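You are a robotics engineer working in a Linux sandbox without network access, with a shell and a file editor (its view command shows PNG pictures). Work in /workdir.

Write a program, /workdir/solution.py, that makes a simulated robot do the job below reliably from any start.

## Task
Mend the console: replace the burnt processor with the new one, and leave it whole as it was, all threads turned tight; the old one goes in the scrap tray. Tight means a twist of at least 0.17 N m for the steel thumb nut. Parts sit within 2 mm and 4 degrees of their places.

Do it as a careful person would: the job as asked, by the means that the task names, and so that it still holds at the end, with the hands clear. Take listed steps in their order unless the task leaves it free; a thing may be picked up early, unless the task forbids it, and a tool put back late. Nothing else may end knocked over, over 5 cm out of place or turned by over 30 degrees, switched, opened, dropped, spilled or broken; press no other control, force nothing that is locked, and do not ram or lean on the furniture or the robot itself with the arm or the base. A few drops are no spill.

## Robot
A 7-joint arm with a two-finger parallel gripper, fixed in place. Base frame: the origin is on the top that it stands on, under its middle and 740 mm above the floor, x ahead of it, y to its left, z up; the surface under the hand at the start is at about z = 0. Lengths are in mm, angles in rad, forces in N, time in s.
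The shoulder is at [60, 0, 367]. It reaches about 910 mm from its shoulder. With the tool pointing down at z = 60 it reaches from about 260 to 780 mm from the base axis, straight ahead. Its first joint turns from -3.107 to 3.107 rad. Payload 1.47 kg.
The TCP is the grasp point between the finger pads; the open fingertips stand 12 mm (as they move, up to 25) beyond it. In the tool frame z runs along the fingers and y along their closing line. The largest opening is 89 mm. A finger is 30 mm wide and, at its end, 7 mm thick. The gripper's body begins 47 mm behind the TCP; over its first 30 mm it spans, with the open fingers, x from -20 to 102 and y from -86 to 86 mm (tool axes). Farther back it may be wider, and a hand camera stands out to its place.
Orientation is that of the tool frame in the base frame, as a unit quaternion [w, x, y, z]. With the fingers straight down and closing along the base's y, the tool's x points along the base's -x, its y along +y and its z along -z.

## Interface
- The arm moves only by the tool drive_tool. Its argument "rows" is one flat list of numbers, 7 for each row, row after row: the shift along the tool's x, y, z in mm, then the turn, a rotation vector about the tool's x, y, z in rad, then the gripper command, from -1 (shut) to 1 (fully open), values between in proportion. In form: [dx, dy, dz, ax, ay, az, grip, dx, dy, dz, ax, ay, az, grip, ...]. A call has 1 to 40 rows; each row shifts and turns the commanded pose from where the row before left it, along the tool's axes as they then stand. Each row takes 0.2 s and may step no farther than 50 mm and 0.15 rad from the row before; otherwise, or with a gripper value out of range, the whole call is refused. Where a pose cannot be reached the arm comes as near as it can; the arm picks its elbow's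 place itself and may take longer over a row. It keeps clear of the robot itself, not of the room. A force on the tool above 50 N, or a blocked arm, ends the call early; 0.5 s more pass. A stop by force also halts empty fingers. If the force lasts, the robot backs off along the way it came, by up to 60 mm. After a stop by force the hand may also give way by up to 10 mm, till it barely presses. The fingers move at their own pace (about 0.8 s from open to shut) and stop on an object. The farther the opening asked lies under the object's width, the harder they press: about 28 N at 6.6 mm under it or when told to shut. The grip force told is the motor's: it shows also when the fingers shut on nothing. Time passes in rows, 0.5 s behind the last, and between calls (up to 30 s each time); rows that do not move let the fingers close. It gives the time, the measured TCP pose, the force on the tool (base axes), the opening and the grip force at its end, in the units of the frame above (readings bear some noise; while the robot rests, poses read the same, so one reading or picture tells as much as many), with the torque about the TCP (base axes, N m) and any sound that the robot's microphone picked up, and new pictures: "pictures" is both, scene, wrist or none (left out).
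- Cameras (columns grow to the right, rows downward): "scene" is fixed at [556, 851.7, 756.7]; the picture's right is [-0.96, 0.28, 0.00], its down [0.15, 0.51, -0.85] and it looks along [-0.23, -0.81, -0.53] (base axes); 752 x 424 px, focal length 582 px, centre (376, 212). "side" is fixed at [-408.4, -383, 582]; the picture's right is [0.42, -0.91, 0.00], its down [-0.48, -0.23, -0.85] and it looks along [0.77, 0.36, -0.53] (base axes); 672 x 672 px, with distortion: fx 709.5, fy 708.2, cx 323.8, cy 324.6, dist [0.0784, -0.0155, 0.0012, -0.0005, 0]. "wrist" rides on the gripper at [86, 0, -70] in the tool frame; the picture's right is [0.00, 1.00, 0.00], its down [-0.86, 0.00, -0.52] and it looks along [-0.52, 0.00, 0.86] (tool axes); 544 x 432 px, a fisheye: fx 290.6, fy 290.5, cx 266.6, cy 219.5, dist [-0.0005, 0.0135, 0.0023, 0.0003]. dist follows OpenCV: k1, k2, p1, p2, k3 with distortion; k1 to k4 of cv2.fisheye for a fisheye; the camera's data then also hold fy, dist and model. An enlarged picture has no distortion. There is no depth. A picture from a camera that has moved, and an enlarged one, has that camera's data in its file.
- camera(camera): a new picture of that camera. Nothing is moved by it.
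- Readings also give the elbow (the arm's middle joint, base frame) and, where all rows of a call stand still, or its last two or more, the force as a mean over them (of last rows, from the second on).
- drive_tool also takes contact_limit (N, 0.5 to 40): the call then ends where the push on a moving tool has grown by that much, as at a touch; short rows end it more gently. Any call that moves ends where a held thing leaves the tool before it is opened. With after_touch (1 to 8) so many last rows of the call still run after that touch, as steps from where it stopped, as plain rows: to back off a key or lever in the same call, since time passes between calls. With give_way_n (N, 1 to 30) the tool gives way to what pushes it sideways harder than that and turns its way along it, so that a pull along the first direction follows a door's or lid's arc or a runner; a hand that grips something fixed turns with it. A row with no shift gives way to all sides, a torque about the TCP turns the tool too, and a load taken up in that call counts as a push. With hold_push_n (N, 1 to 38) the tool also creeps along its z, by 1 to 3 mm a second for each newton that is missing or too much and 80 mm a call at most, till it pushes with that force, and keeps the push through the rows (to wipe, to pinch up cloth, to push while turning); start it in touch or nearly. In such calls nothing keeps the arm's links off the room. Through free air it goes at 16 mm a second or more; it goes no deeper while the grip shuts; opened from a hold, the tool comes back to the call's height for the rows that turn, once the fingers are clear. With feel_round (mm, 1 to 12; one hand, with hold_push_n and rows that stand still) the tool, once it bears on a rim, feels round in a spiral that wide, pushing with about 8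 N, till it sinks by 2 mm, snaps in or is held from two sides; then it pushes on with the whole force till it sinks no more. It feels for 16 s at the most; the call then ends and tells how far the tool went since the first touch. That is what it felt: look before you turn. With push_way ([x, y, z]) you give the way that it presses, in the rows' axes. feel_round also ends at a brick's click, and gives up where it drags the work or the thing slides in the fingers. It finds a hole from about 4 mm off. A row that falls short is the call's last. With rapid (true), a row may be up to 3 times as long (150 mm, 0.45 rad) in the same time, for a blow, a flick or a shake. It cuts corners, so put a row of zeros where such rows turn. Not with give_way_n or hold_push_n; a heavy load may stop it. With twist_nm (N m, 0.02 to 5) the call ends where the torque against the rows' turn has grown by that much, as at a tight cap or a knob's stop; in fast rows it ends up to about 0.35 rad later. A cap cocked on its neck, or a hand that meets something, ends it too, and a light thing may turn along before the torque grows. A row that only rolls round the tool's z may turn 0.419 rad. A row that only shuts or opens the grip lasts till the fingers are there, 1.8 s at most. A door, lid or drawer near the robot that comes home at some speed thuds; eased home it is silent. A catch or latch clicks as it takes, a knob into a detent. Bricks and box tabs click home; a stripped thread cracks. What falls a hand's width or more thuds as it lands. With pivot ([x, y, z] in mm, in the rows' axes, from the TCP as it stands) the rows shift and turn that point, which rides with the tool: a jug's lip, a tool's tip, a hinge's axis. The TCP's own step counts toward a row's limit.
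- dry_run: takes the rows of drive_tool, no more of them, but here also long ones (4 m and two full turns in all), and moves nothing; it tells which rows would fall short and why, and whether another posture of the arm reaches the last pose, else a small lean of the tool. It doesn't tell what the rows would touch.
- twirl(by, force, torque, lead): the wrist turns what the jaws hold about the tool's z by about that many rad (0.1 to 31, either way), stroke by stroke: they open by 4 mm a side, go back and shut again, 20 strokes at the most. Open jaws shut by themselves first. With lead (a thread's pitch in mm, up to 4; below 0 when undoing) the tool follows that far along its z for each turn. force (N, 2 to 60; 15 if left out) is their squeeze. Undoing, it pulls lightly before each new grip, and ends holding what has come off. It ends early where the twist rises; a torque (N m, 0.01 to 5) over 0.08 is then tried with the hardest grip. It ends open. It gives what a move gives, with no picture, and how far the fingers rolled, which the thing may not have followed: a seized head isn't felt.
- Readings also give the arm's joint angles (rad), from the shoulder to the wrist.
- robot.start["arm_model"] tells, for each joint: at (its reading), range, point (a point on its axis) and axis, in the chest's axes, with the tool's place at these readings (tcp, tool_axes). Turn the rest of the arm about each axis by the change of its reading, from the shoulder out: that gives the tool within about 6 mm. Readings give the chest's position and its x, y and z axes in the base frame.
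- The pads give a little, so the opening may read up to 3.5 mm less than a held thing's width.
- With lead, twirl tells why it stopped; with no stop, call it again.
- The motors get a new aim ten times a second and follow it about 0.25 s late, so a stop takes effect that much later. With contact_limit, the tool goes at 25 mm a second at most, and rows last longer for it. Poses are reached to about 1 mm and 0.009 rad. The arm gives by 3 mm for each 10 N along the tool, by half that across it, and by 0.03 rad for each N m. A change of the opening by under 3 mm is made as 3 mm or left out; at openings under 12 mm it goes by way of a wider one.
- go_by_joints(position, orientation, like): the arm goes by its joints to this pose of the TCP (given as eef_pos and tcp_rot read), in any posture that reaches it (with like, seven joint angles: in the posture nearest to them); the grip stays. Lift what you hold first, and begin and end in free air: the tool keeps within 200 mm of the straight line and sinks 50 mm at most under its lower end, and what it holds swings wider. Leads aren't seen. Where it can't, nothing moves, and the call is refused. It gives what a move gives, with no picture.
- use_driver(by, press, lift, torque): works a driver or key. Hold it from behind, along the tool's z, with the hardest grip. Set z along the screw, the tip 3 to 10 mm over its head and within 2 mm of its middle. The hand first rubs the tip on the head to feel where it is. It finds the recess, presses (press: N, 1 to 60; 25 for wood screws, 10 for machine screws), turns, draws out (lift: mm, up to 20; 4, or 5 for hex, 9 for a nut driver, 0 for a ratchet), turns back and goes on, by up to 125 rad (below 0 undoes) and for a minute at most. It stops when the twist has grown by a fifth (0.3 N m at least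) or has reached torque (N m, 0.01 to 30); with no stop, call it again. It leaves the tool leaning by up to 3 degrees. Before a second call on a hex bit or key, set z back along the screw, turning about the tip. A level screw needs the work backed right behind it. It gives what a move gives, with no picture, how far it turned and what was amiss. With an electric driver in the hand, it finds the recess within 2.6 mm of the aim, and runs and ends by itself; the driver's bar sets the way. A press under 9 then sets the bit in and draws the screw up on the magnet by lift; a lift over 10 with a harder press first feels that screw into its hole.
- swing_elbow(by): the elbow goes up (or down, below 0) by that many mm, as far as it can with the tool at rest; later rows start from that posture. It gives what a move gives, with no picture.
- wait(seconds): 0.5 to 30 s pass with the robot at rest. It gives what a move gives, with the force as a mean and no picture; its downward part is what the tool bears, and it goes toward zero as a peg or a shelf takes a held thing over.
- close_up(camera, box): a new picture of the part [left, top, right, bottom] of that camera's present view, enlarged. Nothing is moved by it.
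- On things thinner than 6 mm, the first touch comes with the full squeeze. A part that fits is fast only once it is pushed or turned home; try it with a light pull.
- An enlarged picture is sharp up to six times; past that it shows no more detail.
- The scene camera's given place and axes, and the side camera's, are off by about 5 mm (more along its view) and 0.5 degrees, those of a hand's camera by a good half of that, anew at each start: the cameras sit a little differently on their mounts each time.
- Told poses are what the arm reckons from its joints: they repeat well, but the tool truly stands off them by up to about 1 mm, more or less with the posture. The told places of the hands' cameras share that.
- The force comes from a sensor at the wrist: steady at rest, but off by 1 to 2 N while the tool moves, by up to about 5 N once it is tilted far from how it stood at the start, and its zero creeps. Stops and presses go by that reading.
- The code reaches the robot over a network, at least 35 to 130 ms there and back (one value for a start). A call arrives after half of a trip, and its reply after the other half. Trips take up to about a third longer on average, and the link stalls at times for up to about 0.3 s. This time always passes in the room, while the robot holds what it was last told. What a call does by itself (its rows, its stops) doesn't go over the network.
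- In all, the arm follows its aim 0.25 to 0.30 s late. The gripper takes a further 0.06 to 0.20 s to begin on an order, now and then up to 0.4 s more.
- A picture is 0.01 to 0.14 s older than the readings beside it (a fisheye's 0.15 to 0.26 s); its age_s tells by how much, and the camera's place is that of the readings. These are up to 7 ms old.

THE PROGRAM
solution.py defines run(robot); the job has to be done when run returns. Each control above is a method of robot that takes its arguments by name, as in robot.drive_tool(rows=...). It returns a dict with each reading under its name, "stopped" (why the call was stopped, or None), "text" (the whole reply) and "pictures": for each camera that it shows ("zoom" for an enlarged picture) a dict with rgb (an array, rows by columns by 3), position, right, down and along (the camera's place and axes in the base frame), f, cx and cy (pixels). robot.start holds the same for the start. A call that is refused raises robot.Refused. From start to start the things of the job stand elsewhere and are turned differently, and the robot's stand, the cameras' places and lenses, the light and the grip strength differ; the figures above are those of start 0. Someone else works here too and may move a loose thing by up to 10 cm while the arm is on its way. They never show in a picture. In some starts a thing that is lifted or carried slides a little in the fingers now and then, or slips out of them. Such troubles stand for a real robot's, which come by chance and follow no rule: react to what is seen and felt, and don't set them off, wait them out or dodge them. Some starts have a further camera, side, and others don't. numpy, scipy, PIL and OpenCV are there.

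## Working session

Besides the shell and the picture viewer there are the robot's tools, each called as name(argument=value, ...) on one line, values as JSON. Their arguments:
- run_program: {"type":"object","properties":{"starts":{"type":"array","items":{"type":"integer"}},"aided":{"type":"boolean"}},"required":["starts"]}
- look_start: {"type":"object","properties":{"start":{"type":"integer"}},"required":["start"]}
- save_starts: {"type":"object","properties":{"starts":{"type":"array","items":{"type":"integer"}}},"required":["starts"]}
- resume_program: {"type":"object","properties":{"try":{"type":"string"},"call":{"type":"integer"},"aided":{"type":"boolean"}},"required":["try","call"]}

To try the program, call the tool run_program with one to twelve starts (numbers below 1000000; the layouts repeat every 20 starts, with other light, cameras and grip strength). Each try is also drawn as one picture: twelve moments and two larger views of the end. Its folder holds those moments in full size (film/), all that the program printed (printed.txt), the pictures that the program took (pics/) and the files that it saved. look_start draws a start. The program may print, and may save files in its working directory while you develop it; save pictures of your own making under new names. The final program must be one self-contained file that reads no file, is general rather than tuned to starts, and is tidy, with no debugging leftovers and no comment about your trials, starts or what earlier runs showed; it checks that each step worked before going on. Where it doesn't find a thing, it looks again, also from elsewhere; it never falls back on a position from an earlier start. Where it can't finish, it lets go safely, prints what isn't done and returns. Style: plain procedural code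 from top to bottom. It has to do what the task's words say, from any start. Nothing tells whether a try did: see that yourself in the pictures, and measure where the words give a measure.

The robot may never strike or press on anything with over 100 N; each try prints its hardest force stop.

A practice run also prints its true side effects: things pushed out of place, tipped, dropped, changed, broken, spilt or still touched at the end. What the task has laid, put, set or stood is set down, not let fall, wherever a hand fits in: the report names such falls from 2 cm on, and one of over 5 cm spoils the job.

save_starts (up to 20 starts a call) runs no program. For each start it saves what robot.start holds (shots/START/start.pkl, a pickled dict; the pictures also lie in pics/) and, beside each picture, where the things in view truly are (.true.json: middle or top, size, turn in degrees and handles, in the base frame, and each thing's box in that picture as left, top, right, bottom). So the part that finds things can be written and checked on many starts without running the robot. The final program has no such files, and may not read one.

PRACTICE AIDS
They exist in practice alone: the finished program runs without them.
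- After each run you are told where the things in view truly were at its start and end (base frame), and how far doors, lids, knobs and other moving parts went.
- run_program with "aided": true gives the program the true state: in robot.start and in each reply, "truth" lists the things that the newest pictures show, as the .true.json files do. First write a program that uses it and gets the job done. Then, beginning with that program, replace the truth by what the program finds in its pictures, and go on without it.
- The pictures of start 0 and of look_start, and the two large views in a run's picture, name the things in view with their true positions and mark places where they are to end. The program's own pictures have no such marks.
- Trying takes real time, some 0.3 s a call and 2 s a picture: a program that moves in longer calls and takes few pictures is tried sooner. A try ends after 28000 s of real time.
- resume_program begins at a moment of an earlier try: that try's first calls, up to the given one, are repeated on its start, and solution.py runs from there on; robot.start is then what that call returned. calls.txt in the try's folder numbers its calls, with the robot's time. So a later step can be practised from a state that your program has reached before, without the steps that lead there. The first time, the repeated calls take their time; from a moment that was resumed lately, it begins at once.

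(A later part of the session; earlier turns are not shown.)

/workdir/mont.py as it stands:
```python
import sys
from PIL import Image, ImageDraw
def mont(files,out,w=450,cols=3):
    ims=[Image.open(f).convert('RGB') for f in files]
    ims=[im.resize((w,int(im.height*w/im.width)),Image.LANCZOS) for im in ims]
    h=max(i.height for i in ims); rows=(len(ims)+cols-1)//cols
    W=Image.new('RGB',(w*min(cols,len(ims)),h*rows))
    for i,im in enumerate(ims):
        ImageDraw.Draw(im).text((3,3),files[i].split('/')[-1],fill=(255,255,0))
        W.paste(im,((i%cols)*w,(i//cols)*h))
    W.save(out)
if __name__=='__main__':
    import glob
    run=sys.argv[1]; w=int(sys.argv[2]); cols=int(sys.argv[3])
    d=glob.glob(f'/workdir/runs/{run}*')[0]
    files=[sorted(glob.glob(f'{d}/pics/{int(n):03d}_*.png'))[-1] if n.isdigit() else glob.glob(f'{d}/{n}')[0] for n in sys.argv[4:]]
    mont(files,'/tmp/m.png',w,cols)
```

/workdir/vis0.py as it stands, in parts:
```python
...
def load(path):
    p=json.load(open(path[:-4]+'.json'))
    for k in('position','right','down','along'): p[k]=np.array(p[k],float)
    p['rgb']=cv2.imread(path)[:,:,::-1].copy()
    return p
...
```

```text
truly, at the start (base frame, mm): new processor middle [208.0, 630.0, 15.0], turned -90.0 degrees; heat sink middle [324.0, 430.0, 47.0], turned -90.0 degrees; cooling fan middle [324.0, 430.0, 62.0], turned -90.0 degrees; steel thumb nut middle [324.0, 486.0, 76.0], turned -90.0 degrees; steel thumb nut middle [324.0, 374.0, 76.0], turned -90.0 degrees; scrap tray top [297.0, 210.0, 4.0], turned 66.0 degrees; open console middle [338.0, 430.0, 42.0], turned -90.0 degrees; scrap tray middle [297.0, 210.0, 11.0], turned -114.0 degrees
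truly, at the end (base frame, mm): new processor middle [209.0, 630.0, 15.0], turned -90.0 degrees; heat sink middle [324.0, 430.0, 47.0], turned -90.0 degrees; cooling fan middle [324.0, 430.0, 62.0], turned -90.0 degrees; steel thumb nut middle [324.0, 486.0, 76.0], turned -90.0 degrees; steel thumb nut middle [324.0, 374.0, 76.0], turned -90.0 degrees; scrap tray top [297.0, 210.0, 4.0], turned 66.0 degrees; red patch lead middle [258.0, 818.0, 3.0]; red plug middle [368.0, 801.0, 6.0], turned 90.0 degrees; open console middle [338.0, 430.0, 42.0], turned -90.0 degrees; red plug middle [368.0, 835.0, 6.0], turned 90.0 degrees; blue patch lead middle [258.0, 888.0, 3.0]; blue plug middle [368.0, 871.0, 6.0], turned 90.0 degrees; blue plug middle [368.0, 905.0, 6.0], turned 90.0 degrees; leaflet middle [535.0, 340.0, 133.0], turned -90.0 degrees; scrap tray middle [297.0, 210.0, 11.0], turned -114.0 degrees
sweep 4.2 [324.7, 429.3, 319.0] err [ 0.7 -0.7 -1. ] [ 3  0 -3] F [0.2, -0.1, -0.2] T [0.0, 0.04, 0.0] w 88.8 
[0.965, 0.122, 0.054, 1.918, -0.005, 1.1, -0.545]
gj 6.4 [323.8, 429.3, 229.9] err [-0.2 -0.7 -0.1] [ 4 -1 -3] F [-0.3, 0.3, 0.1] T [-0.06, -0.05, 0.0] w 88.8 
view 10.4 [324.1, 430.4, 159.6] err [ 0.1  0.4 -0.4] [ 2  2 -1] F [-0.19, 0.15, 0.07] T [-0.02, -0.03, 0.0] w 88.8 
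view 16.6 [323.7, 429.9, 159.8] err [-0.3 -0.1 -0.2] [ 4  2 -5] F [0.03, 0.3, 0.07] T [-0.07, 0.03, 0.0] w 88.8 
view 20.5 [323.9, 430.1, 159.7] err [-0.1  0.1 -0.3] [ 6  0 -3] F [0.01, 0.12, 0.02] T [-0.02, 0.0, -0.01] w 88.8 
pick [208.0, 630.0, 15.0] -90.0
   28.7 44.0 None [208.5, 630.0, 124.9] [(array([ 0. ,  0.5, 19.9]), -90.0, 0)]
   30.8 44.0 None [177.8, 509.7, 123.7] [(array([ 0.3,  0.2, 19.7]), -90.0, 0)]
   32.9 44.0 None [208.3, 629.0, 124.1] [(array([ 1. , -0.3, 20.1]), -90.0, 0)]
   34.6 44.0 None [207.8, 629.8, 42.1] [(array([ 0.2,  0.2, 20.1]), -90.0, 0)]
pick [208.0, 630.0, 15.0] -90.0
   44.6 44.0 None [208.5, 629.1, 124.4] [(array([-0.1,  0.5, 20.4]), -90.0, 0)]
   46.7 44.0 None [177.8, 510.2, 125.7] [(array([-0.2,  0.2, 20.7]), -90.0, 0)]
   48.8 44.0 None [207.8, 630.3, 125.2] [(array([-0.3,  0.2, 20.2]), -90.0, 0)]
   50.7 44.0 None [208.3, 630.4, 42.7] [(array([ 0.6, -0.3, 20.7]), -90.0, 0)]
pick [208.0, 630.0, 15.0] -90.0
   62.5 44.0 None [207.5, 629.5, 124.4] [(array([ 0.5,  0.5, 19.4]), -90.0, 0)]
   64.5 44.0 None [178.7, 509.5, 125.5] [(array([ 0.5,  0.3, 19.5]), -90.0, 0)]
   66.8 44.0 None [208.4, 629.4, 124.7] [(array([ 0.6, -0.4, 19.7]), -90.0, 0)]
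   68.5 44.0 None [208.6, 629.8, 42.2] [(array([ 0.2,  0.4, 20.2]), -90.0, 0)]

start 8: the program crashed; ended at 9 s after 5 calls; force stops 0; side effects: none; picture: runs/007_start8/film.png
truly, at the start (base frame, mm): new processor middle [310.0, 86.0, 15.0], turned -135.0 degrees; heat sink middle [250.0, -137.0, 47.0], turned -135.0 degrees; cooling fan middle [250.0, -137.0, 62.0], turned -135.0 degrees; steel thumb nut middle [290.0, -98.0, 76.0], turned -135.0 degrees; steel thumb nut middle [211.0, -177.0, 76.0], turned -135.0 degrees; scrap tray top [99.0, -274.0, 4.0], turned 17.0 degrees; leaflet middle [445.0, -283.0, 133.0], turned -136.0 degrees; open console middle [260.0, -147.0, 42.0], turned -135.0 degrees
truly, at the end (base frame, mm): new processor middle [310.0, 86.0, 15.0], turned -135.0 degrees; heat sink middle [250.0, -137.0, 47.0], turned -135.0 degrees; cooling fan middle [250.0, -137.0, 62.0], turned -135.0 degrees; steel thumb nut middle [290.0, -98.0, 76.0], turned -135.0 degrees; steel thumb nut middle [211.0, -177.0, 76.0], turned -135.0 degrees; scrap tray top [99.0, -274.0, 4.0], turned 17.0 degrees; open console middle [260.0, -147.0, 42.0], turned -135.0 degrees; leaflet middle [445.0, -283.0, 133.0], turned -136.0 degrees; scrap tray middle [99.0, -274.0, 11.0], turned -163.0 degrees; memory card middle [26.0, -424.0, 37.0], turned -135.0 degrees; red plug middle [544.0, 94.0, 6.0], turned 45.0 degrees
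sweep 7.7 [249.9, -137.1, 319.6] err [-0.1 -0.1 -0.4] [-1 -3  0] F [0.1, -0.2, 0.0] T [0.03, 0.02, 0.0] w 88.8 
[-0.218, -0.932, -0.33, 2.744, -0.271, 1.311, -1.134]
Traceback (most recent call last):
  File "solution.py", line 117, in run
    go(robot,[*c,230]); b('gj',gj(robot,[*c,230],down(h))); W([90,10,450,300])
                               ~~^^^^^^^^^^^^^^^^^^^^^^^^
  File "solution.py", line 84, in gj
    r=joints(robot,p,R); S['c']=np.array(p,float); S['cR']=R; return r
  File "solution.py", line 47, in joints
    r=note(robot.go_by_joints(position=[float(x) for x in p],orientation=quat(R),like=q))
           ~~~~~~~~~~~~~~~~~~^^^^^^^^^^^^^^^^^^^^^^^^^^^^^^^^^^^^^^^^^^^^^^^^^^^^^^^^^^^
Refused: it found no way there; nothing moved

start 13: the program ran to its end; ended at 69 s after 52 calls; force stops 0; side effects: none; picture: runs/007_start13/film.png
truly, at the start (base frame, mm): new processor middle [380.0, 157.0, 15.0], turned -135.0 degrees; heat sink middle [321.0, -67.0, 47.0], turned -135.0 degrees; cooling fan middle [321.0, -67.0, 62.0], turned -135.0 degrees; steel thumb nut middle [361.0, -27.0, 76.0], turned -135.0 degrees; steel thumb nut middle [281.0, -106.0, 76.0], turned -135.0 degrees; scrap tray top [181.0, -285.0, 4.0], turned 18.0 degrees; leaflet middle [506.0, -234.0, 133.0], turned -137.0 degrees; open console middle [331.0, -76.0, 42.0], turned -135.0 degrees; red plug middle [615.0, 165.0, 6.0], turned 45.0 degrees; red plug middle [639.0, 189.0, 6.0], turned 45.0 degrees; red patch lead middle [549.0, 254.0, 3.0]; blue plug middle [664.0, 214.0, 6.0], turned 45.0 degrees; blue plug middle [688.0, 238.0, 6.0], turned 45.0 degrees
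truly, at the end (base frame, mm): new processor middle [382.0, 156.0, 15.0], turned -135.0 degrees; heat sink middle [321.0, -67.0, 47.0], turned -135.0 degrees; cooling fan middle [321.0, -67.0, 62.0], turned -135.0 degrees; steel thumb nut middle [361.0, -27.0, 76.0], turned -135.0 degrees; steel thumb nut middle [281.0, -106.0, 76.0], turned -135.0 degrees; scrap tray top [181.0, -285.0, 4.0], turned 18.0 degrees; red patch lead middle [549.0, 254.0, 3.0]; red plug middle [615.0, 165.0, 6.0], turned 45.0 degrees; open console middle [331.0, -76.0, 42.0], turned -135.0 degrees; red plug middle [639.0, 189.0, 6.0], turned 45.0 degrees; blue patch lead middle [598.0, 303.0, 3.0]; blue plug middle [664.0, 214.0, 6.0], turned 45.0 degrees; blue plug middle [688.0, 238.0, 6.0], turned 45.0 degrees; leaflet middle [506.0, -234.0, 133.0], turned -137.0 degrees
sweep 3.4 [425.8, -41.0, 328.2] err [104.8  26.    8.2] [    3     1 -2939] F [-0.2, -0.5, -0.2] T [0.08, -0.03, 0.0] w 88.9 out of reach, approached as far as the arm can: row 9 (row 9: joint 2, 7 at its end (1 is at the shoulder); short by 4.0 mm and 0.122 rad)
[2.147, -2.021, -0.62, 2.206, -1.408, 2.581, -3.063]
gj 7.9 [321.1, -66.8, 230.0] err [0.1 0.2 0. ] [ 3 -3  0] F [0.1, -0.6, -0.2] T [0.09, 0.02, 0.01] w 88.9 
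view 11.8 [320.9, -66.9, 159.5] err [-0.1  0.1 -0.5] [-1  3  1] F [0.24, -0.3, -0.37] T [0.06, 0.03, 0.01] w 88.9 
view 17.7 [321.3, -66.7, 159.4] err [ 0.3  0.3 -0.6] [0 0 2] F [-0.08, -0.81, -0.3] T [0.11, 0.0, 0.0] w 88.9 
view 21.4 [321.2, -67.1, 159.2] err [ 0.2 -0.1 -0.8] [ 1 -2  0] F [0.12, -0.36, -0.26] T [0.05, 0.03, 0.0] w 88.9 
pick [380.0, 157.0, 15.0] -135.0
   28.8 44.1 None [379.5, 156.9, 124.4] [(array([ 0.4,  0.3, 19.4]), -135.0, 0)]
   30.8 44.1 None [273.9, 93.6, 124.5] [(array([ 1.1,  0.5, 18.5]), -135.0, 0)]
   32.8 44.1 None [380.6, 156.3, 123.8] [(array([ 0.1,  0.5, 18.8]), -135.0, 0)]
   34.4 44.1 None [380.3, 155.9, 41.4] [(array([ 0.6,  0.4, 19.4]), -135.0, 0)]
pick [380.0, 157.0, 15.0] -135.0
   44.0 44.1 None [379.9, 157.1, 125.3] [(array([ 0.7,  0.8, 20.3]), -135.0, 0)]
   46.0 44.1 None [274.1, 93.5, 125.1] [(array([ 1. ,  0.3, 20.1]), -135.0, 0)]
   48.0 44.1 None [379.8, 156.3, 124.7] [(array([ 1.3,  0.4, 19.7]), -135.0, 0)]
   49.7 44.1 None [379.5, 156.8, 42.4] [(array([ 0.5,  0.2, 20.4]), -135.0, 0)]
pick [381.0, 157.0, 15.0] -135.0
   59.1 44.1 None [380.6, 157.0, 125.0] [(array([ 0.3,  0.3, 19. ]), -135.0, 0)]
   61.1 44.1 None [275.3, 93.6, 124.4] [(array([ 0.8,  0.2, 19.4]), -135.0, 0)]
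   63.2 44.1 None [381.3, 156.5, 124.5] [(array([ 0.8,  0.1, 19.5]), -135.0, 0)]
   64.8 44.1 None [381.9, 156.2, 41.7] [(array([-0.1,  0.2, 19.7]), -135.0, 0)]

start 16: the program ran to its end; ended at 71 s after 52 calls; force stops 0; side effects: none; picture: runs/007_start16/film.png
truly, at the start (base frame, mm): new processor middle [451.0, 157.0, 15.0], turned -135.0 degrees; heat sink middle [392.0, -67.0, 47.0], turned -135.0 degrees; cooling fan middle [392.0, -67.0, 62.0], turned -135.0 degrees; steel thumb nut middle [431.0, -27.0, 76.0], turned -135.0 degrees; steel thumb nut middle [352.0, -106.0, 76.0], turned -135.0 degrees; burnt processor middle [392.0, -67.0, 24.0], turned -135.0 degrees; scrap tray top [240.0, -208.0, 4.0], turned 53.0 degrees; red patch lead middle [620.0, 254.0, 3.0]; blue patch lead middle [669.0, 303.0, 3.0]; red plug middle [685.0, 165.0, 6.0], turned 45.0 degrees
truly, at the end (base frame, mm): new processor middle [452.0, 157.0, 15.0], turned -135.0 degrees; heat sink middle [392.0, -67.0, 47.0], turned -135.0 degrees; cooling fan middle [392.0, -67.0, 62.0], turned -135.0 degrees; steel thumb nut middle [431.0, -27.0, 76.0], turned -135.0 degrees; steel thumb nut middle [352.0, -106.0, 76.0], turned -135.0 degrees; burnt processor middle [392.0, -67.0, 24.0], turned -135.0 degrees; scrap tray top [240.0, -208.0, 4.0], turned 53.0 degrees; red patch lead middle [620.0, 254.0, 3.0]; red plug middle [685.0, 165.0, 6.0], turned 45.0 degrees; open console middle [402.0, -76.0, 42.0], turned -135.0 degrees; red plug middle [709.0, 189.0, 6.0], turned 45.0 degrees; blue patch lead middle [669.0, 303.0, 3.0]; blue plug middle [735.0, 214.0, 6.0], turned 45.0 degrees; blue plug middle [759.0, 238.0, 6.0], turned 45.0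 degrees; leaflet middle [546.0, -232.0, 133.0], turned -141.0 degrees; yellow plug middle [703.0, 435.0, 6.0], turned -45.0 degrees
sweep 5.3 [391.1, -66.7, 320.2] err [-0.9  0.3  0.2] [0 0 0] F [0.2, 0.2, 0.3] T [0.02, 0.04, -0.01] w 88.8 
[-0.017, -0.45, -0.162, 2.487, -0.08, 1.101, -0.915]
gj 7.7 [392.3, -66.9, 230.3] err [0.3 0.1 0.3] [ 1 -2  0] F [0.1, -0.4, 0.2] T [0.05, 0.02, -0.01] w 88.8 
view 11.4 [391.9, -66.8, 159.8] err [-0.1  0.2 -0.2] [3 1 3] F [-0.52, -0.02, 0.07] T [0.01, -0.07, -0.01] w 88.8 
view 17.4 [391.8, -66.8, 159.0] err [-0.2  0.2 -1. ] [ 4 -2  2] F [-0.49, -0.3, 0.31] T [0.06, -0.06, -0.02] w 88.8 
view 21.2 [391.7, -67.0, 159.0] err [-0.3  0.  -1. ] [-2 -1  2] F [0.18, 0.14, 0.24] T [-0.01, 0.04, 0.0] w 88.8 
pick [451.0, 157.0, 15.0] -135.0
   30.4 44.0 None [450.6, 156.6, 124.9] [(array([ 0.6, -0. , 19.9]), -135.0, 0)]
   32.4 44.0 None [345.8, 93.8, 124.8] [(array([ 0.3, -0. , 19.8]), -135.0, 0)]
   34.5 44.0 None [451.4, 156.8, 124.5] [(array([ 0.6,  0.3, 19.5]), -135.0, 0)]
   36.1 44.0 None [451.3, 157.1, 42.1] [(array([-0.3, -0.1, 20.1]), -135.0, 0)]
pick [451.0, 157.0, 15.0] -135.0
   45.9 44.0 None [451.2, 156.4, 124.8] [(array([ 0.3, -0.6, 19.8]), -135.0, 0)]
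   48.0 44.0 None [344.9, 93.1, 124.8] [(array([ 0. ,  0.1, 19.8]), -135.0, 0)]
   50.0 44.0 None [451.2, 157.2, 124.6] [(array([-0.3,  0. , 19.6]), -135.0, 0)]
   51.6 44.0 None [451.2, 157.2, 42.3] [(array([-0.3,  0. , 19.3]), -135.0, 0)]
pick [451.0, 157.0, 15.0] -135.0
   61.1 44.0 None [451.2, 156.9, 124.6] [(array([-0.1, -0.2, 20.6]), -135.0, 0)]
   63.2 44.0 None [345.2, 92.9, 125.3] [(array([-0.1, -0.2, 20.3]), -135.0, 0)]
   65.3 44.0 None [451.3, 156.4, 124.8] [(array([-0.5,  0.1, 20.8]), -135.0, 0)]
   67.0 44.0 None [451.8, 156.7, 42.0] [(array([ 0.4, -0.1, 20. ]), -135.0, 0)]

start 18: the program ran to its end; ended at 62 s after 44 calls; force stops 0; side effects: none; picture: runs/007_start18/film.png
truly, at the start (base frame, mm): new processor middle [158.0, 280.0, 15.0], turned -90.0 degrees; heat sink middle [274.0, 80.0, 47.0], turned -90.0 degrees; cooling fan middle [274.0, 80.0, 62.0], turned -90.0 degrees; steel thumb nut middle [274.0, 136.0, 76.0], turned -90.0 degrees; steel thumb nut middle [274.0, 24.0, 76.0], turned -90.0 degrees; scrap tray top [318.0, -165.0, 4.0], turned 86.0 degrees; scrap tray middle [318.0, -165.0, 11.0], turned -94.0 degrees; memory card middle [318.0, -281.0, 37.0], turned -90.0 degrees; leaflet middle [524.0, 117.0, 133.0], turned -90.0 degrees; sound card middle [318.0, -326.0, 37.0], turned -90.0 degrees; processor card middle [318.0, -371.0, 37.0], turned -90.0 degrees; open console middle [288.0, 80.0, 42.0], turned -90.0 degrees; video card middle [188.0, -361.0, 37.0], turned -90.0 degrees
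truly, at the end (base frame, mm): new processor middle [176.0, 354.0, 5.0], turned -90.0 degrees; heat sink middle [274.0, 80.0, 47.0], turned -90.0 degrees; cooling fan middle [274.0, 80.0, 62.0], turned -90.0 degrees; steel thumb nut middle [274.0, 136.0, 76.0], turned -90.0 degrees; steel thumb nut middle [274.0, 24.0, 76.0], turned -90.0 degrees; scrap tray top [318.0, -165.0, 4.0], turned 86.0 degrees; red patch lead middle [209.0, 468.0, 3.0]; blue patch lead middle [208.0, 538.0, 3.0]; red plug middle [318.0, 451.0, 6.0], turned 90.0 degrees; red plug middle [318.0, 485.0, 6.0], turned 90.0 degrees; blue plug middle [318.0, 521.0, 6.0], turned 90.0 degrees; blue plug middle [318.0, 555.0, 6.0], turned 90.0 degrees; yellow plug middle [139.0, 655.0, 6.0], turned 0.0 degrees; yellow plug middle [105.0, 655.0, 6.0], turned 0.0 degrees; open console middle [288.0, 80.0, 42.0], turned -90.0 degrees; leaflet middle [524.0, 117.0, 133.0], turned -90.0 degrees
sweep 9.5 [273.8, 80.5, 318.4] err [-0.2  0.5 -1.6] [-1 -7  0] F [0.2, 0.1, 0.2] T [-0.02, 0.02, 0.0] w 88.8 
[0.22, -0.92, 0.117, 2.77, 0.094, 1.281, -1.307]
gj 11.8 [273.8, 80.1, 229.8] err [-0.2  0.1 -0.2] [ 0  0 -3] F [0.1, -0.1, 0.1] T [0.01, 0.01, 0.0] w 88.8 
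view 15.7 [274.1, 80.3, 159.7] err [ 0.1  0.3 -0.3] [-4  0  5] F [0.02, -0.31, 0.25] T [0.04, 0.01, -0.01] w 88.8 
view 21.8 [273.7, 80.0, 159.4] err [-0.3  0.  -0.6] [ 0 -2  1] F [0.12, 0.16, 0.32] T [0.01, 0.02, -0.01] w 88.8 
view 25.7 [273.9, 80.0, 159.2] err [-0.1  0.  -0.8] [-1 -1  6] F [-0.09, -0.09, 0.07] T [0.01, -0.04, -0.01] w 88.8 
pick [158.0, 280.0, 15.0] -90.0
   35.2 44.0 None [158.0, 279.6, 124.9] [(array([ 0.4, -0. , 19.9]), -90.0, 0)]
   36.5 44.0 None [146.6, 232.4, 124.4] [(array([ 0.6, -0.6, 19.4]), -90.0, 0)]
   38.5 44.0 None [177.0, 352.7, 124.1] [(array([ 0.3, -1. , 20.1]), -90.0, 0)]
   40.2 44.0 None [176.6, 352.0, 42.1] [(array([ 1. , -0.6, 19.1]), -90.0, 0)]
pick [176.0, 354.0, 5.0] -90.0
   50.7 0.0 None [193.8, 426.1, 124.6] [(array([-72.1, -17.8, 119.6]), -90.0, 0)]
time: 50.7
eef_pos: [193.8, 426.1, 124.6]
tcp_rot: [0.0, 0.707, 0.707, 0.0]
ft_force: [0.1, 0.1, 0.2]
ft_torque: [-0.01, -0.01, 0.0]
grip_width: 0.0
grasp_force: 22.6
joint angles: [0.623, 0.368, 0.62, 2.321, -0.408, 0.553, -0.009]
elbow: [160.2, 109.0, 624.9]
joints allow a turn about the tool's z of: [3.665, -3.491]
chest position: [-0.1, 0.1, 366.9]
chest axes: [[1.0, 0.0, 0.0], [0.0, 1.0, 0.0], [0.0, 0.0, 1.0]]
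pick [176.0, 354.0, 5.0] -90.0
   59.0 0.0 None [194.6, 426.6, 125.4] [(array([-72.6, -18.6, 120.4]), -90.0, 0)]
time: 59.0
eef_pos: [194.6, 426.6, 125.4]
tcp_rot: [0.0, 0.706, 0.708, 0.0]
ft_force: [-0.1, 0.0, 0.1]
ft_torque: [0.0, -0.04, -0.01]
grip_width: 0.0
grasp_force: 22.4
joint angles: [0.62, 0.368, 0.621, 2.318, -0.408, 0.557, -0.01]
elbow: [160.1, 109.0, 625.1]
joints allow a turn about the tool's z of: [3.665, -3.491]
chest position: [-0.1, 0.1, 366.9]
chest axes: [[1.0, 0.0, 0.0], [0.0, 1.0, 0.0], [0.0, 0.0, 1.0]]
```

```bash
cd /workdir
python3 - <<'E'
import pickle,numpy as np
for s in range(20):
    d=pickle.load(open(f'shots/{s}/start.pkl','rb')); print(s,d['eef_pos'],d['joint angles'],d['elbow'])
E
ls -l --time-style=full-iso runs/007_start*/calls.txt | awk '{print $7,$9}' | sort; for s in 5 18; do python3 - <<E
from PIL import Image
im=Image.open('runs/007_start$s/film.png'); im.crop((0,0,1280,400)).save('/tmp/f$s.png')
E
done; python3 -c "
import mont; mont.mont(['/tmp/f5.png','/tmp/f18.png'],'/tmp/m.png',1280,1)"
```

```text
0 [422.4, -218.5, 351.9] [-0.806, -0.175, 0.246, 2.152, 0.047, 1.161, 2.56] [68.8, 10.0, 664.0]
1 [452.3, -96.9, 290.2] [-1.794, -0.949, 1.257, 2.262, 0.902, 1.393, 2.185] [159.0, 212.0, 551.0]
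2 [230.2, 455.1, 322.9] [1.119, 0.059, 0.096, 1.984, -0.005, 1.1, -1.925] [86.0, 65.1, 656.0]
3 [465.8, 261.2, 317.9] [0.332, 0.054, 0.244, 2.007, -0.016, 1.084, -2.557] [118.8, 33.9, 657.0]
4 [443.8, -132.8, 320.4] [-1.861, -0.892, 1.199, 2.21, 0.822, 1.421, 2.138] [167.9, 192.9, 566.1]
5 [428.7, -24.6, 327.7] [1.166, -0.731, -1.016, 2.335, -0.63, 1.307, -2.663] [31.9, -179.1, 602.9]
6 [505.1, -173.4, 271.1] [-0.077, 0.093, -0.302, 2.105, 0.033, 0.949, 2.745] [134.9, -20.9, 654.0]
7 [144.8, 369.4, 356.0] [1.216, -0.326, 0.113, 2.286, 0.04, 1.18, -1.833] [39.0, -39.9, 661.1]
8 [433.8, -162.2, 359.9] [-0.935, -0.26, 0.478, 2.185, 0.127, 1.19, 2.623] [61.9, 38.8, 661.8]
9 [259.9, 346.1, 307.1] [0.915, -0.211, 0.126, 2.323, 0.03, 1.028, -2.121] [48.1, -3.9, 664.1]
10 [455.8, 80.6, 286.8] [1.548, -0.565, -1.218, 2.311, -0.592, 1.122, -2.468] [105.8, -143.1, 624.0]
11 [457.6, -71.1, 313.1] [-1.717, -0.934, 1.206, 2.227, 0.862, 1.435, 2.267] [141.0, 215.1, 556.0]
12 [242.8, -381.4, 284.3] [-1.185, -0.103, 0.059, 2.283, 0.007, 0.963, 2.011] [71.0, -19.0, 664.1]
13 [462.0, -27.6, 280.0] [1.347, -0.665, -1.262, 2.316, -0.695, 1.162, -2.662] [72.0, -175.1, 607.2]
14 [235.0, 293.7, 259.1] [0.911, -0.347, 0.122, 2.594, 0.051, 0.894, -2.147] [24.0, -35.8, 660.0]
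15 [369.8, 365.6, 285.9] [0.763, 0.075, 0.108, 2.075, -0.009, 0.991, -2.267] [109.1, 55.0, 655.0]
16 [436.1, 308.3, 348.8] [0.569, 0.042, 0.12, 1.929, -0.005, 1.171, -2.45] [111.1, 40.2, 657.9]
17 [349.5, -360.4, 339.6] [-0.915, -0.033, 0.021, 2.04, 0.0, 1.133, 2.248] [86.9, -33.0, 662.1]
18 [443.5, -132.4, 297.6] [-1.864, -0.892, 1.248, 2.251, 0.853, 1.368, 2.128] [170.8, 193.9, 564.0]
19 [425.6, -258.6, 367.2] [-0.401, -0.098, -0.204, 2.032, -0.021, 1.206, 2.543] [76.9, -19.1, 664.1]
00:00:00.000000000 runs/007_start0/calls.txt
00:00:00.000000000 runs/007_start1/calls.txt
00:00:00.000000000 runs/007_start13/calls.txt
00:00:00.000000000 runs/007_start16/calls.txt
00:00:00.000000000 runs/007_start18/calls.txt
00:00:00.000000000 runs/007_start2/calls.txt
00:00:00.000000000 runs/007_start3/calls.txt
00:00:00.000000000 runs/007_start4/calls.txt
00:00:00.000000000 runs/007_start5/calls.txt
00:00:00.000000000 runs/007_start6/calls.txt
00:00:00.000000000 runs/007_start7/calls.txt
00:00:00.000000000 runs/007_start8/calls.txt
```

View /tmp/m.png

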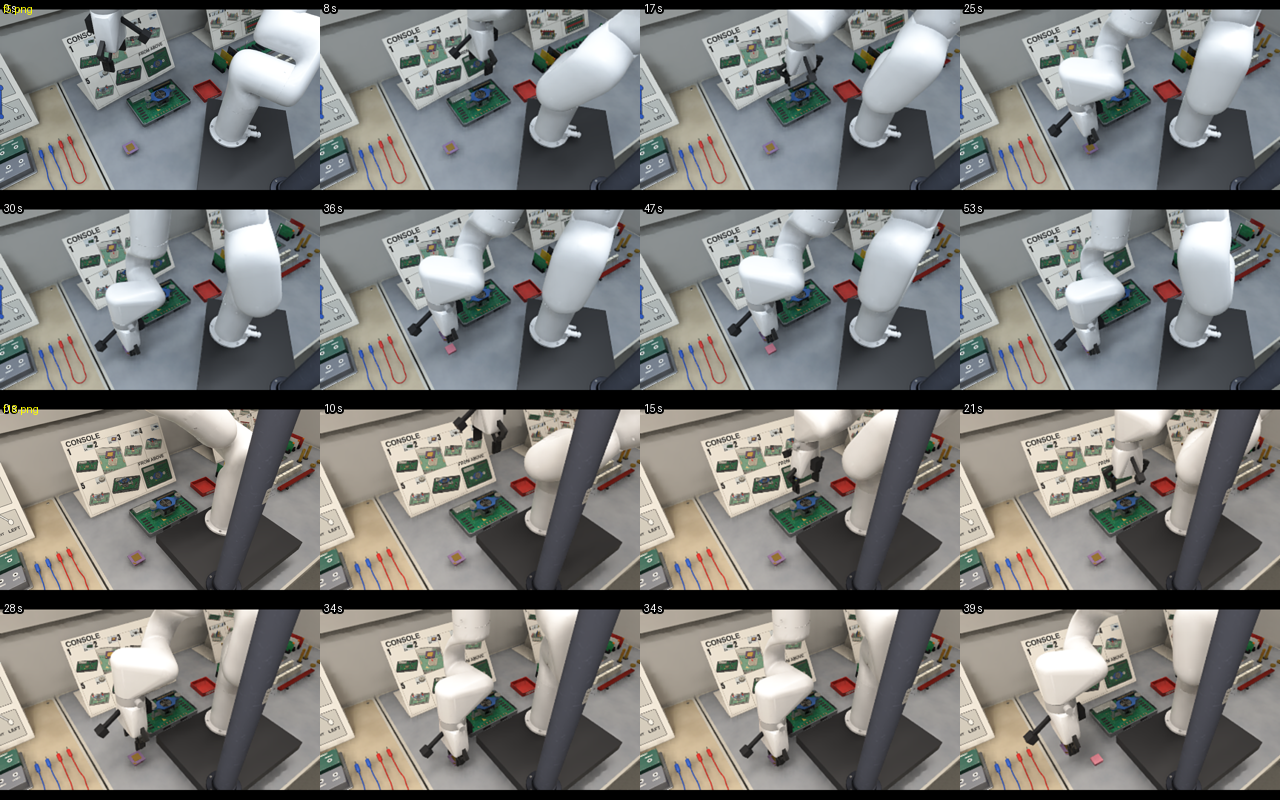

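```bash
cd /workdir
mkdir -p src; cat > src/b_camera.py <<'E'
# ---------------------------------------------------------------- poses and cameras

def wrap(angle, period=2 * np.pi):
    return (angle + period / 2) % period - period / 2


def pose(xyz, yaw=0.0):
    """A level pose as a 4 x 4 matrix."""
    T = np.eye(4)
    T[:3, :3] = Rotation.from_rotvec([0, 0, yaw]).as_matrix()
    T[:3, 3] = xyz
    return T


def motion(shift=(0, 0, 0), turn=(0, 0, 0)):
    T = np.eye(4)
    T[:3, :3] = Rotation.from_rotvec(turn).as_matrix()
    T[:3, 3] = shift
    return T


def yaw_of(T):
    return np.arctan2(T[1, 0], T[0, 0])


def tilt_of(T):
    return np.arccos(np.clip(T[2, 2], -1, 1))


def apply(T, points):
    return np.asarray(points, float) @ T[:3, :3].T + T[:3, 3]


def make_view(picture, on_hand):
    """A picture with its told camera pose."""
    T = np.eye(4)
    axes = np.column_stack([picture["right"], picture["down"], picture["along"]])
    T[:3, :3] = Rotation.from_matrix(axes).as_matrix()
    T[:3, 3] = picture["position"]
    return dict(picture, told=T, on_hand=on_hand)


def camera_pose(view):
    return view["told"] @ STATE["mount_error"] if view["on_hand"] else view["told"]


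def project(view, points):
    """Pixels of points of the base frame; points behind the camera land far outside."""
    local = apply(np.linalg.inv(camera_pose(view)), points)
    depth = np.maximum(local[..., 2], 1e-3)
    x, y = local[..., 0] / depth, local[..., 1] / depth
    r2 = x * x + y * y
    k = view.get("dist")
    if view.get("model") == "fisheye":
        r = np.sqrt(r2) + 1e-9
        t = np.arctan(r)
        scale = t * (1 + k[0] * t ** 2 + k[1] * t ** 4 + k[2] * t ** 6 + k[3] * t ** 8) / r
        x, y = x * scale, y * scale
    elif k is not None:
        r2 = np.minimum(r2, 1.5)
        scale = 1 + k[0] * r2 + k[1] * r2 ** 2 + k[4] * r2 ** 3
        x, y = (x * scale + 2 * k[2] * x * y + k[3] * (r2 + 2 * x * x),
                y * scale + k[2] * (r2 + 2 * y * y) + 2 * k[3] * x * y)
    pixels = np.stack([view["f"] * x + view["cx"], view.get("fy", view["f"]) * y + view["cy"]], -1)
    pixels[local[..., 2] < 1] = -1e4
    return np.clip(pixels + PIXEL_SHIFT, -1e4, 1e4)


def to_plane(view, pixels, z):
    """Where the rays of an undistorted picture's pixels meet the level z."""
    T = camera_pose(view)
    pixels = pixels - PIXEL_SHIFT
    rays = np.column_stack([(pixels[:, 0] - view["cx"]) / view["f"], (pixels[:, 1] - view["cy"]) / view["f"],
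                            np.ones(len(pixels))]) @ T[:3, :3].T
    return T[:3, 3] + rays * ((z - T[2, 3]) / rays[:, 2])[:, None]


def grid_points(frame, half, step, z):
    """Points of a level grid round a frame's origin: columns along its x, rows along its y."""
    x, y = np.meshgrid(np.arange(-half[0], half[0] + step / 2, step), np.arange(-half[1], half[1] + step / 2, step))
    points = apply(frame, np.stack([x, y, 0 * x], -1))
    points[..., 2] = z
    return points


def sample(image, pixels):
    pixels = pixels.astype(np.float32)
    return cv2.remap(image, pixels[..., 0], pixels[..., 1], cv2.INTER_LINEAR, borderMode=cv2.BORDER_REPLICATE)


def visible(view, pixels):
    """Which pixels lie in the picture and off the hand."""
    height, width = view["rgb"].shape[:2]
    u, v = pixels[..., 0], pixels[..., 1]
    inside = (u > 2) & (u < width - 3) & (v > 2) & (v < height - 3)
    if "hidden" in view:
        inside &= view["hidden"][np.clip(v, 0, height - 1).astype(int), np.clip(u, 0, width - 1).astype(int)] == 0
    return inside


def top_view(view, frame, half, step, z):
    """The picture as seen from straight above on the level z, and where it is valid."""
    pixels = project(view, grid_points(frame, half, step, z))
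    return sample(view["rgb"], pixels), visible(view, pixels)


E
cat > src/a_head.py <<'E'
import cv2
import numpy as np
from scipy.optimize import least_squares
from scipy.spatial.transform import Rotation
PIXEL_SHIFT = 0.0
BOARD_Z = 14.0
STATE = {"mount_error": np.eye(4)}
E
cat > src/c_board.py <<'E'
# ---------------------------------------------------------------- the circuit board as a landmark

def board_texture(view, console, step):
    """The board's fine pattern from above, in the console's frame, and where the bare board is seen."""
    rgb, seen = top_view(view, console, (120, 96), step, BOARD_Z)
    rgb = rgb.astype(np.float32)
    grey = np.log(rgb.sum(2) + 30)
    fine = cv2.GaussianBlur(grey, (0, 0), 0.3 / step) - cv2.GaussianBlur(grey, (0, 0), 1.5 / step)
    soft = cv2.GaussianBlur(rgb, (0, 0), 1.0 / step)
    green = (soft[..., 1] > 1.2 * soft[..., 0]) & (soft[..., 1] > 1.05 * soft[..., 2]) & seen
    limit = 2.5 * np.median(np.abs(fine[green])) + 0.01 if green.any() else 0.05
    return np.clip(fine, -limit, limit) * seen, green


def match_board(old, old_console, new, new_console, reach):
    """Pairs of like spots of the board in two pictures, each in its console's frame."""
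    step, size = 0.33, 18
    a, bare = board_texture(old, old_console, step)
    b, bare_now = board_texture(new, new_console, step)
    r = int(reach / step)
    pairs = []
    for row in range(size + r, a.shape[0] - size - r, size):
        for col in range(size + r, a.shape[1] - size - r, size):
            spot = np.s_[row - size:row + size + 1, col - size:col + size + 1]
            if bare[spot].mean() < 0.9 or bare_now[spot].mean() < 0.5:
                continue
            fit = cv2.matchTemplate(b[row - size - r:row + size + r + 1, col - size - r:col + size + r + 1],
                                    a[spot], cv2.TM_CCOEFF_NORMED)
            _, best, _, (x, y) = cv2.minMaxLoc(fit)
            if best < 0.5 or not (0 < x < 2 * r and 0 < y < 2 * r):
                continue
            slope = np.array([fit[y, x + 1] - fit[y, x - 1], fit[y + 1, x] - fit[y - 1, x]]) / 2
            cross = (fit[y + 1, x + 1] + fit[y - 1, x - 1] - fit[y + 1, x - 1] - fit[y - 1, x + 1]) / 4
            bend = -np.array([[fit[y, x + 1] + fit[y, x - 1] - 2 * best, cross],
                              [cross, fit[y + 1, x] + fit[y - 1, x] - 2 * best]])
            if np.linalg.eigvalsh(bend)[0] < 0.025:
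                continue
            shift = np.array([x - r, y - r]) + np.linalg.solve(bend, slope)
            at = np.array([col * step - 120, row * step - 96])
            pairs.append([*at, BOARD_Z, *(at + shift * step), BOARD_Z])
    pairs = np.array(pairs).reshape(-1, 6)
    return pairs[:, :3], pairs[:, 3:]


def calibrate_mount(views, console):
    """Finds how the hand camera sits on its mount from views of the board; gives the share of spots that agree."""
    share = 0.0
    for reach, tolerance in ((11.0, 1.0), (3.0, 0.3), (1.5, 0.15)):
        links = []
        for i, first in enumerate(views):
            for second in views[i + 1:]:
                a, b = match_board(first, console, second, console, reach)
                links.append((first, project(first, apply(console, a)), second, project(second, apply(console, b))))

        def gaps(x):
            STATE["mount_error"] = motion(x[:3], x[3:] / 100)
            apart = [(to_plane(v, p, BOARD_Z) - to_plane(w, q, BOARD_Z))[:, :2].ravel() for v, p, w, q in links]
            return np.concatenate(apart + [0.03 * x[:3], 0.1 * x[3:]])

        error = STATE["mount_error"]
        x = np.r_[error[:3, 3], 100 * Rotation.from_matrix(error[:3, :3]).as_rotvec()]
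        for loss in ("soft_l1", "cauchy"):
            x = least_squares(gaps, x, loss=loss, f_scale=tolerance).x
        left = np.linalg.norm(gaps(x)[:-6].reshape(-1, 2), axis=1)
        share = np.mean(left < 0.5) if len(left) > 60 else 0.0
        STATE["dbg"] = (len(left), np.median(left), x)
    return share


E
cat > dev.py <<'E'
import glob,json,time,pickle,sys
for _f in sorted(glob.glob('/workdir/src/[a-e]_*.py')): exec(compile(open(_f).read(),_f,'exec'))
def load(path):
    p=json.load(open(path[:-4]+'.json'))
    for k in('position','right','down','along'): p[k]=np.array(p[k],float)
    p['rgb']=cv2.imread(path)[:,:,::-1].copy()
    hand=p.get('model')=='fisheye' or (p['rgb'].shape[1]==544)
    v=make_view(p,hand); v['path']=path
    if hand: v['tool']=v['told']@np.linalg.inv(MOUNT)
    return v
_s=np.sin(np.radians(31.2)); _c=np.cos(np.radians(31.2))
MOUNT=np.array([[0,-_c,-_s,86.2],[1,0,0,0],[0,-_s,_c,-69.8],[0,0,0,1.]])
def truth(s):
    th={}
    for f in sorted(glob.glob(f'/workdir/shots/{s%20}/pics/*.true.json')):
        for t in json.load(open(f))['things']:
            if 'centre' in t or 'top' in t: th.setdefault(t['name'],t)
    return th
def true_console(s):
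    f=truth(s)['cooling fan']; return pose([*f['centre'][:2],0],np.radians(f['yaw']+180))
def show(ims,cols=3,out='/tmp/m.png'):
    h=max(i.shape[0] for i in ims); w=max(i.shape[1] for i in ims); rows=(len(ims)+cols-1)//cols
    W=np.zeros((h*rows,w*min(cols,len(ims)),3),np.uint8)
    for k,i in enumerate(ims):
        if i.ndim==2: i=np.dstack([i]*3)
        W[(k//cols)*h:(k//cols)*h+i.shape[0],(k%cols)*w:(k%cols)*w+i.shape[1]]=i
    cv2.imwrite(out,W[:,:,::-1])
E
cat > t1.py <<'E'
exec(open('dev.py').read())
np.set_printoptions(precision=2,suppress=True)
res={}
for s in [0,1,2,3,4,5,6,7,13,16,18]:
    vs=[load(f) for f in sorted(glob.glob(f'runs/007_start{s}/pics/*zoom.png'))[:4]]
    STATE['mount_error']=np.eye(4); t=time.time()
    sh=calibrate_mount(vs,true_console(s)); n,med,x=STATE['dbg']
    print(s,round(sh,2),n,round(med,3),'tool',MOUNT[:3,:3]@x[:3],np.degrees(x[3:]/100),round(time.time()-t,1))
    res[s]=STATE['mount_error']
pickle.dump(res,open('cal.pkl','wb'))
E
python3 t1.py
```

```text
0 0.89 390 0.168 tool [ 0.73 17.44  2.63] [-0.01 -6.24 10.69] 5.0
1 0.87 183 0.249 tool [3.02 0.8  2.26] [-0.42 -0.42  0.29] 4.9
2 0.82 267 0.269 tool [-1.56 -1.8   2.23] [-0.21  1.38 -2.8 ] 5.1
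3 0.86 342 0.194 tool [-3.71 18.74  0.12] [ 0.22 -6.26 10.68] 5.4
4 0.75 252 0.226 tool [-1.2  20.2   2.22] [-0.13 -7.84 14.45] 5.2
5 0.87 364 0.172 tool [-16.88 -50.23   2.97] [  0.05  18.92 -31.21] 5.8
6 0.91 247 0.203 tool [1.4  1.29 0.47] [-0.2   0.02  0.11] 5.1
7 0.84 271 0.218 tool [-3.5  12.72  7.7 ] [-0.11 -5.27  9.19] 5.2
13 0.85 186 0.219 tool [-2.79  3.29  1.42] [ 0.35 -0.21  0.04] 4.5
16 0.89 282 0.14 tool [-0.39  5.09  2.21] [-0.33 -2.37  4.47] 4.7
18 0.84 124 0.213 tool [-4.6   1.09 -0.18] [ 0.15 -0.2  -0.12] 4.4
```

```bash
cd /workdir; python3 - <<'E'
s=open('src/c_board.py').read()
a=s.index('def calibrate_mount')
s=s[:a]+'''def robust_fit(gaps, x, spread, tolerance, rounds=8):
    """Gauss-Newton on the rows of gaps(x) with outliers weighed down and x held near 0 by its spread."""
    x = np.array(x, float)
    for i in range(rounds):
        r = gaps(x)
        if len(r) == 0:
            break
        slopes = np.stack([(gaps(x + step) - r).ravel() / 0.01 for step in 0.01 * np.eye(len(x))], 1)
        size = np.linalg.norm(r.reshape(len(r), -1), axis=1)
        scale = max(tolerance, np.median(size)) if i < rounds / 2 else tolerance
        weight = np.repeat(1 / (1 + (size / scale) ** 2) ** 2, r.size // len(r)) / (3 * scale) ** 2
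        prior = 1 / np.square(spread)
        x -= np.linalg.solve(slopes.T @ (slopes * weight[:, None]) + np.diag(prior),
                             slopes.T @ (weight * r.ravel()) + prior * x)
    return x, gaps(x)


def calibrate_mount(views, console):
    """Finds how the hand camera sits on its mount from views of the board; gives the share of spots that agree."""
    x = np.zeros(6)
    for reach, tolerance in ((11.0, 0.6), (3.0, 0.3), (1.5, 0.25)):
        links = []
        for i, first in enumerate(views):
            for second in views[i + 1:]:
                a, b = match_board(first, console, second, console, reach)
                links.append((first, project(first, apply(console, a)), second, project(second, apply(console, b))))

        def gaps(x):
            STATE["mount_error"] = motion(x[:3], x[3:] / 100)
            return np.vstack([(to_plane(v, p, BOARD_Z) - to_plane(w, q, BOARD_Z))[:, :2] for v, p, w, q in links])

        x, left = robust_fit(gaps, x, [3, 3, 3, 0.5, 0.5, 0.5], tolerance)
    left = np.linalg.norm(left, axis=1)
    STATE["dbg"] = (len(left), np.median(left), x, links)
    return np.mean(left < 0.6) if len(left) > 60 else 0.0


'''
open('src/c_board.py','w').write(s)
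E
cat > t1.py <<'E'
exec(open('dev.py').read())
np.set_printoptions(precision=2,suppress=True)
res={};ims=[]
for s in [0,1,2,3,4,5,6,7,13,16,18]:
    vs=[load(f) for f in sorted(glob.glob(f'runs/007_start{s}/pics/*zoom.png'))[:4]]
    STATE['mount_error']=np.eye(4); t=time.time(); C=true_console(s)
    sh=calibrate_mount(vs,C); n,med,x,links=STATE['dbg']
    print(s,round(sh,2),n,round(med,3),'tool',MOUNT[:3,:3]@x[:3],np.degrees(x[3:]/100),round(time.time()-t,1),[ (len(p),np.median((to_plane(v,p,BOARD_Z)-to_plane(w,q,BOARD_Z))[:,:2],0).round(2).tolist()) for v,p,w,q in links if len(p)])
    res[s]=STATE['mount_error']
    if s in (0,2,18):
        for v in (vs[1],vs[3]): ims.append(top_view(v,C,(120,96),0.33,BOARD_Z)[0])
pickle.dump(res,open('cal.pkl','wb'))
show(ims,2)
E
python3 t1.py
```

```text
0 0.9 385 0.171 tool [ 2.75 -1.17  2.84] [-0.08  0.08  0.08] 4.3 [(49, [-0.1, -0.04]), (52, [-0.05, -0.12]), (169, [0.04, 0.05]), (5, [-0.15, 0.49]), (41, [0.16, -0.02]), (69, [0.19, 0.18])]
1 0.91 190 0.243 tool [2.56 0.02 2.62] [-0.36 -0.17 -0.1 ] 4.2 [(27, [0.21, -0.05]), (22, [0.07, 0.29]), (85, [0.12, -0.04]), (1, [0.32, 1.0]), (25, [-0.14, 0.03]), (30, [0.05, -0.32])]
2 0.86 260 0.255 tool [-1.22  2.5   1.32] [-0.23 -0.18 -0.15] 4.5 [(41, [0.06, -0.13]), (40, [0.07, -0.08]), (106, [0.04, 0.07]), (5, [-0.07, 0.26]), (36, [0.02, 0.2]), (32, [0.24, 0.26])]
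3 0.86 343 0.165 tool [-1.14  0.35  0.26] [0.14 0.17 0.1 ] 4.4 [(47, [-0.47, 0.2]), (45, [0.0, -0.03]), (149, [-0.01, 0.01]), (8, [-0.21, 0.06]), (36, [0.42, -0.21]), (58, [0.11, -0.0])]
4 0.25 259 0.991 tool [ 0.53 -1.91  1.55] [0.06 0.05 0.06] 4.1 [(42, [-0.24, 0.7]), (31, [-0.65, 0.97]), (106, [-0.65, 0.98]), (3, [-0.48, 0.1]), (31, [-0.44, 0.19]), (46, [0.14, -0.02])]
5 0.84 359 0.227 tool [-0.78  1.41  1.6 ] [ 0.21 -0.14 -0.11] 4.3 [(48, [0.03, 0.07]), (48, [-0.06, -0.13]), (160, [0.02, -0.06]), (6, [0.08, -0.17]), (37, [0.01, -0.05]), (60, [0.26, -0.11])]
6 0.92 251 0.208 tool [1.12 1.16 0.69] [-0.15  0.05  0.01] 4.6 [(39, [-0.02, 0.11]), (33, [-0.05, 0.1]), (110, [0.03, -0.03]), (5, [-0.06, 0.36]), (30, [0.05, -0.27]), (34, [0.11, -0.09])]
7 0.88 243 0.26 tool [-1.93 -2.8   6.45] [-0.13  0.23  0.19] 4.7 [(36, [-0.03, -0.05]), (29, [0.14, 0.11]), (99, [-0.18, 0.08]), (4, [-0.6, -0.37]), (34, [-0.2, 0.1]), (41, [-0.11, 0.04])]
13 0.88 186 0.246 tool [-1.93  2.67 -0.12] [ 0.29 -0.04 -0.07] 4.1 [(24, [0.01, -0.16]), (34, [0.07, 0.07]), (78, [-0.01, -0.07]), (2, [0.45, -0.03]), (19, [-0.09, 0.01]), (29, [-0.14, -0.24])]
16 0.9 273 0.161 tool [-0.38 -2.09  2.16] [-0.29  0.16  0.14] 4.6 [(33, [-0.06, -0.0]), (36, [-0.05, -0.0]), (124, [0.02, 0.05]), (4, [0.08, -0.05]), (28, [0.11, -0.05]), (48, [0.1, 0.07])]
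18 0.89 119 0.235 tool [-3.8   0.71 -1.24] [ 0.06 -0.12 -0.08] 4.7 [(10, [0.15, -0.19]), (22, [0.05, 0.04]), (58, [0.04, -0.07]), (1, [-0.93, 0.71]), (8, [-0.06, 0.58]), (20, [0.05, -0.02])]
```

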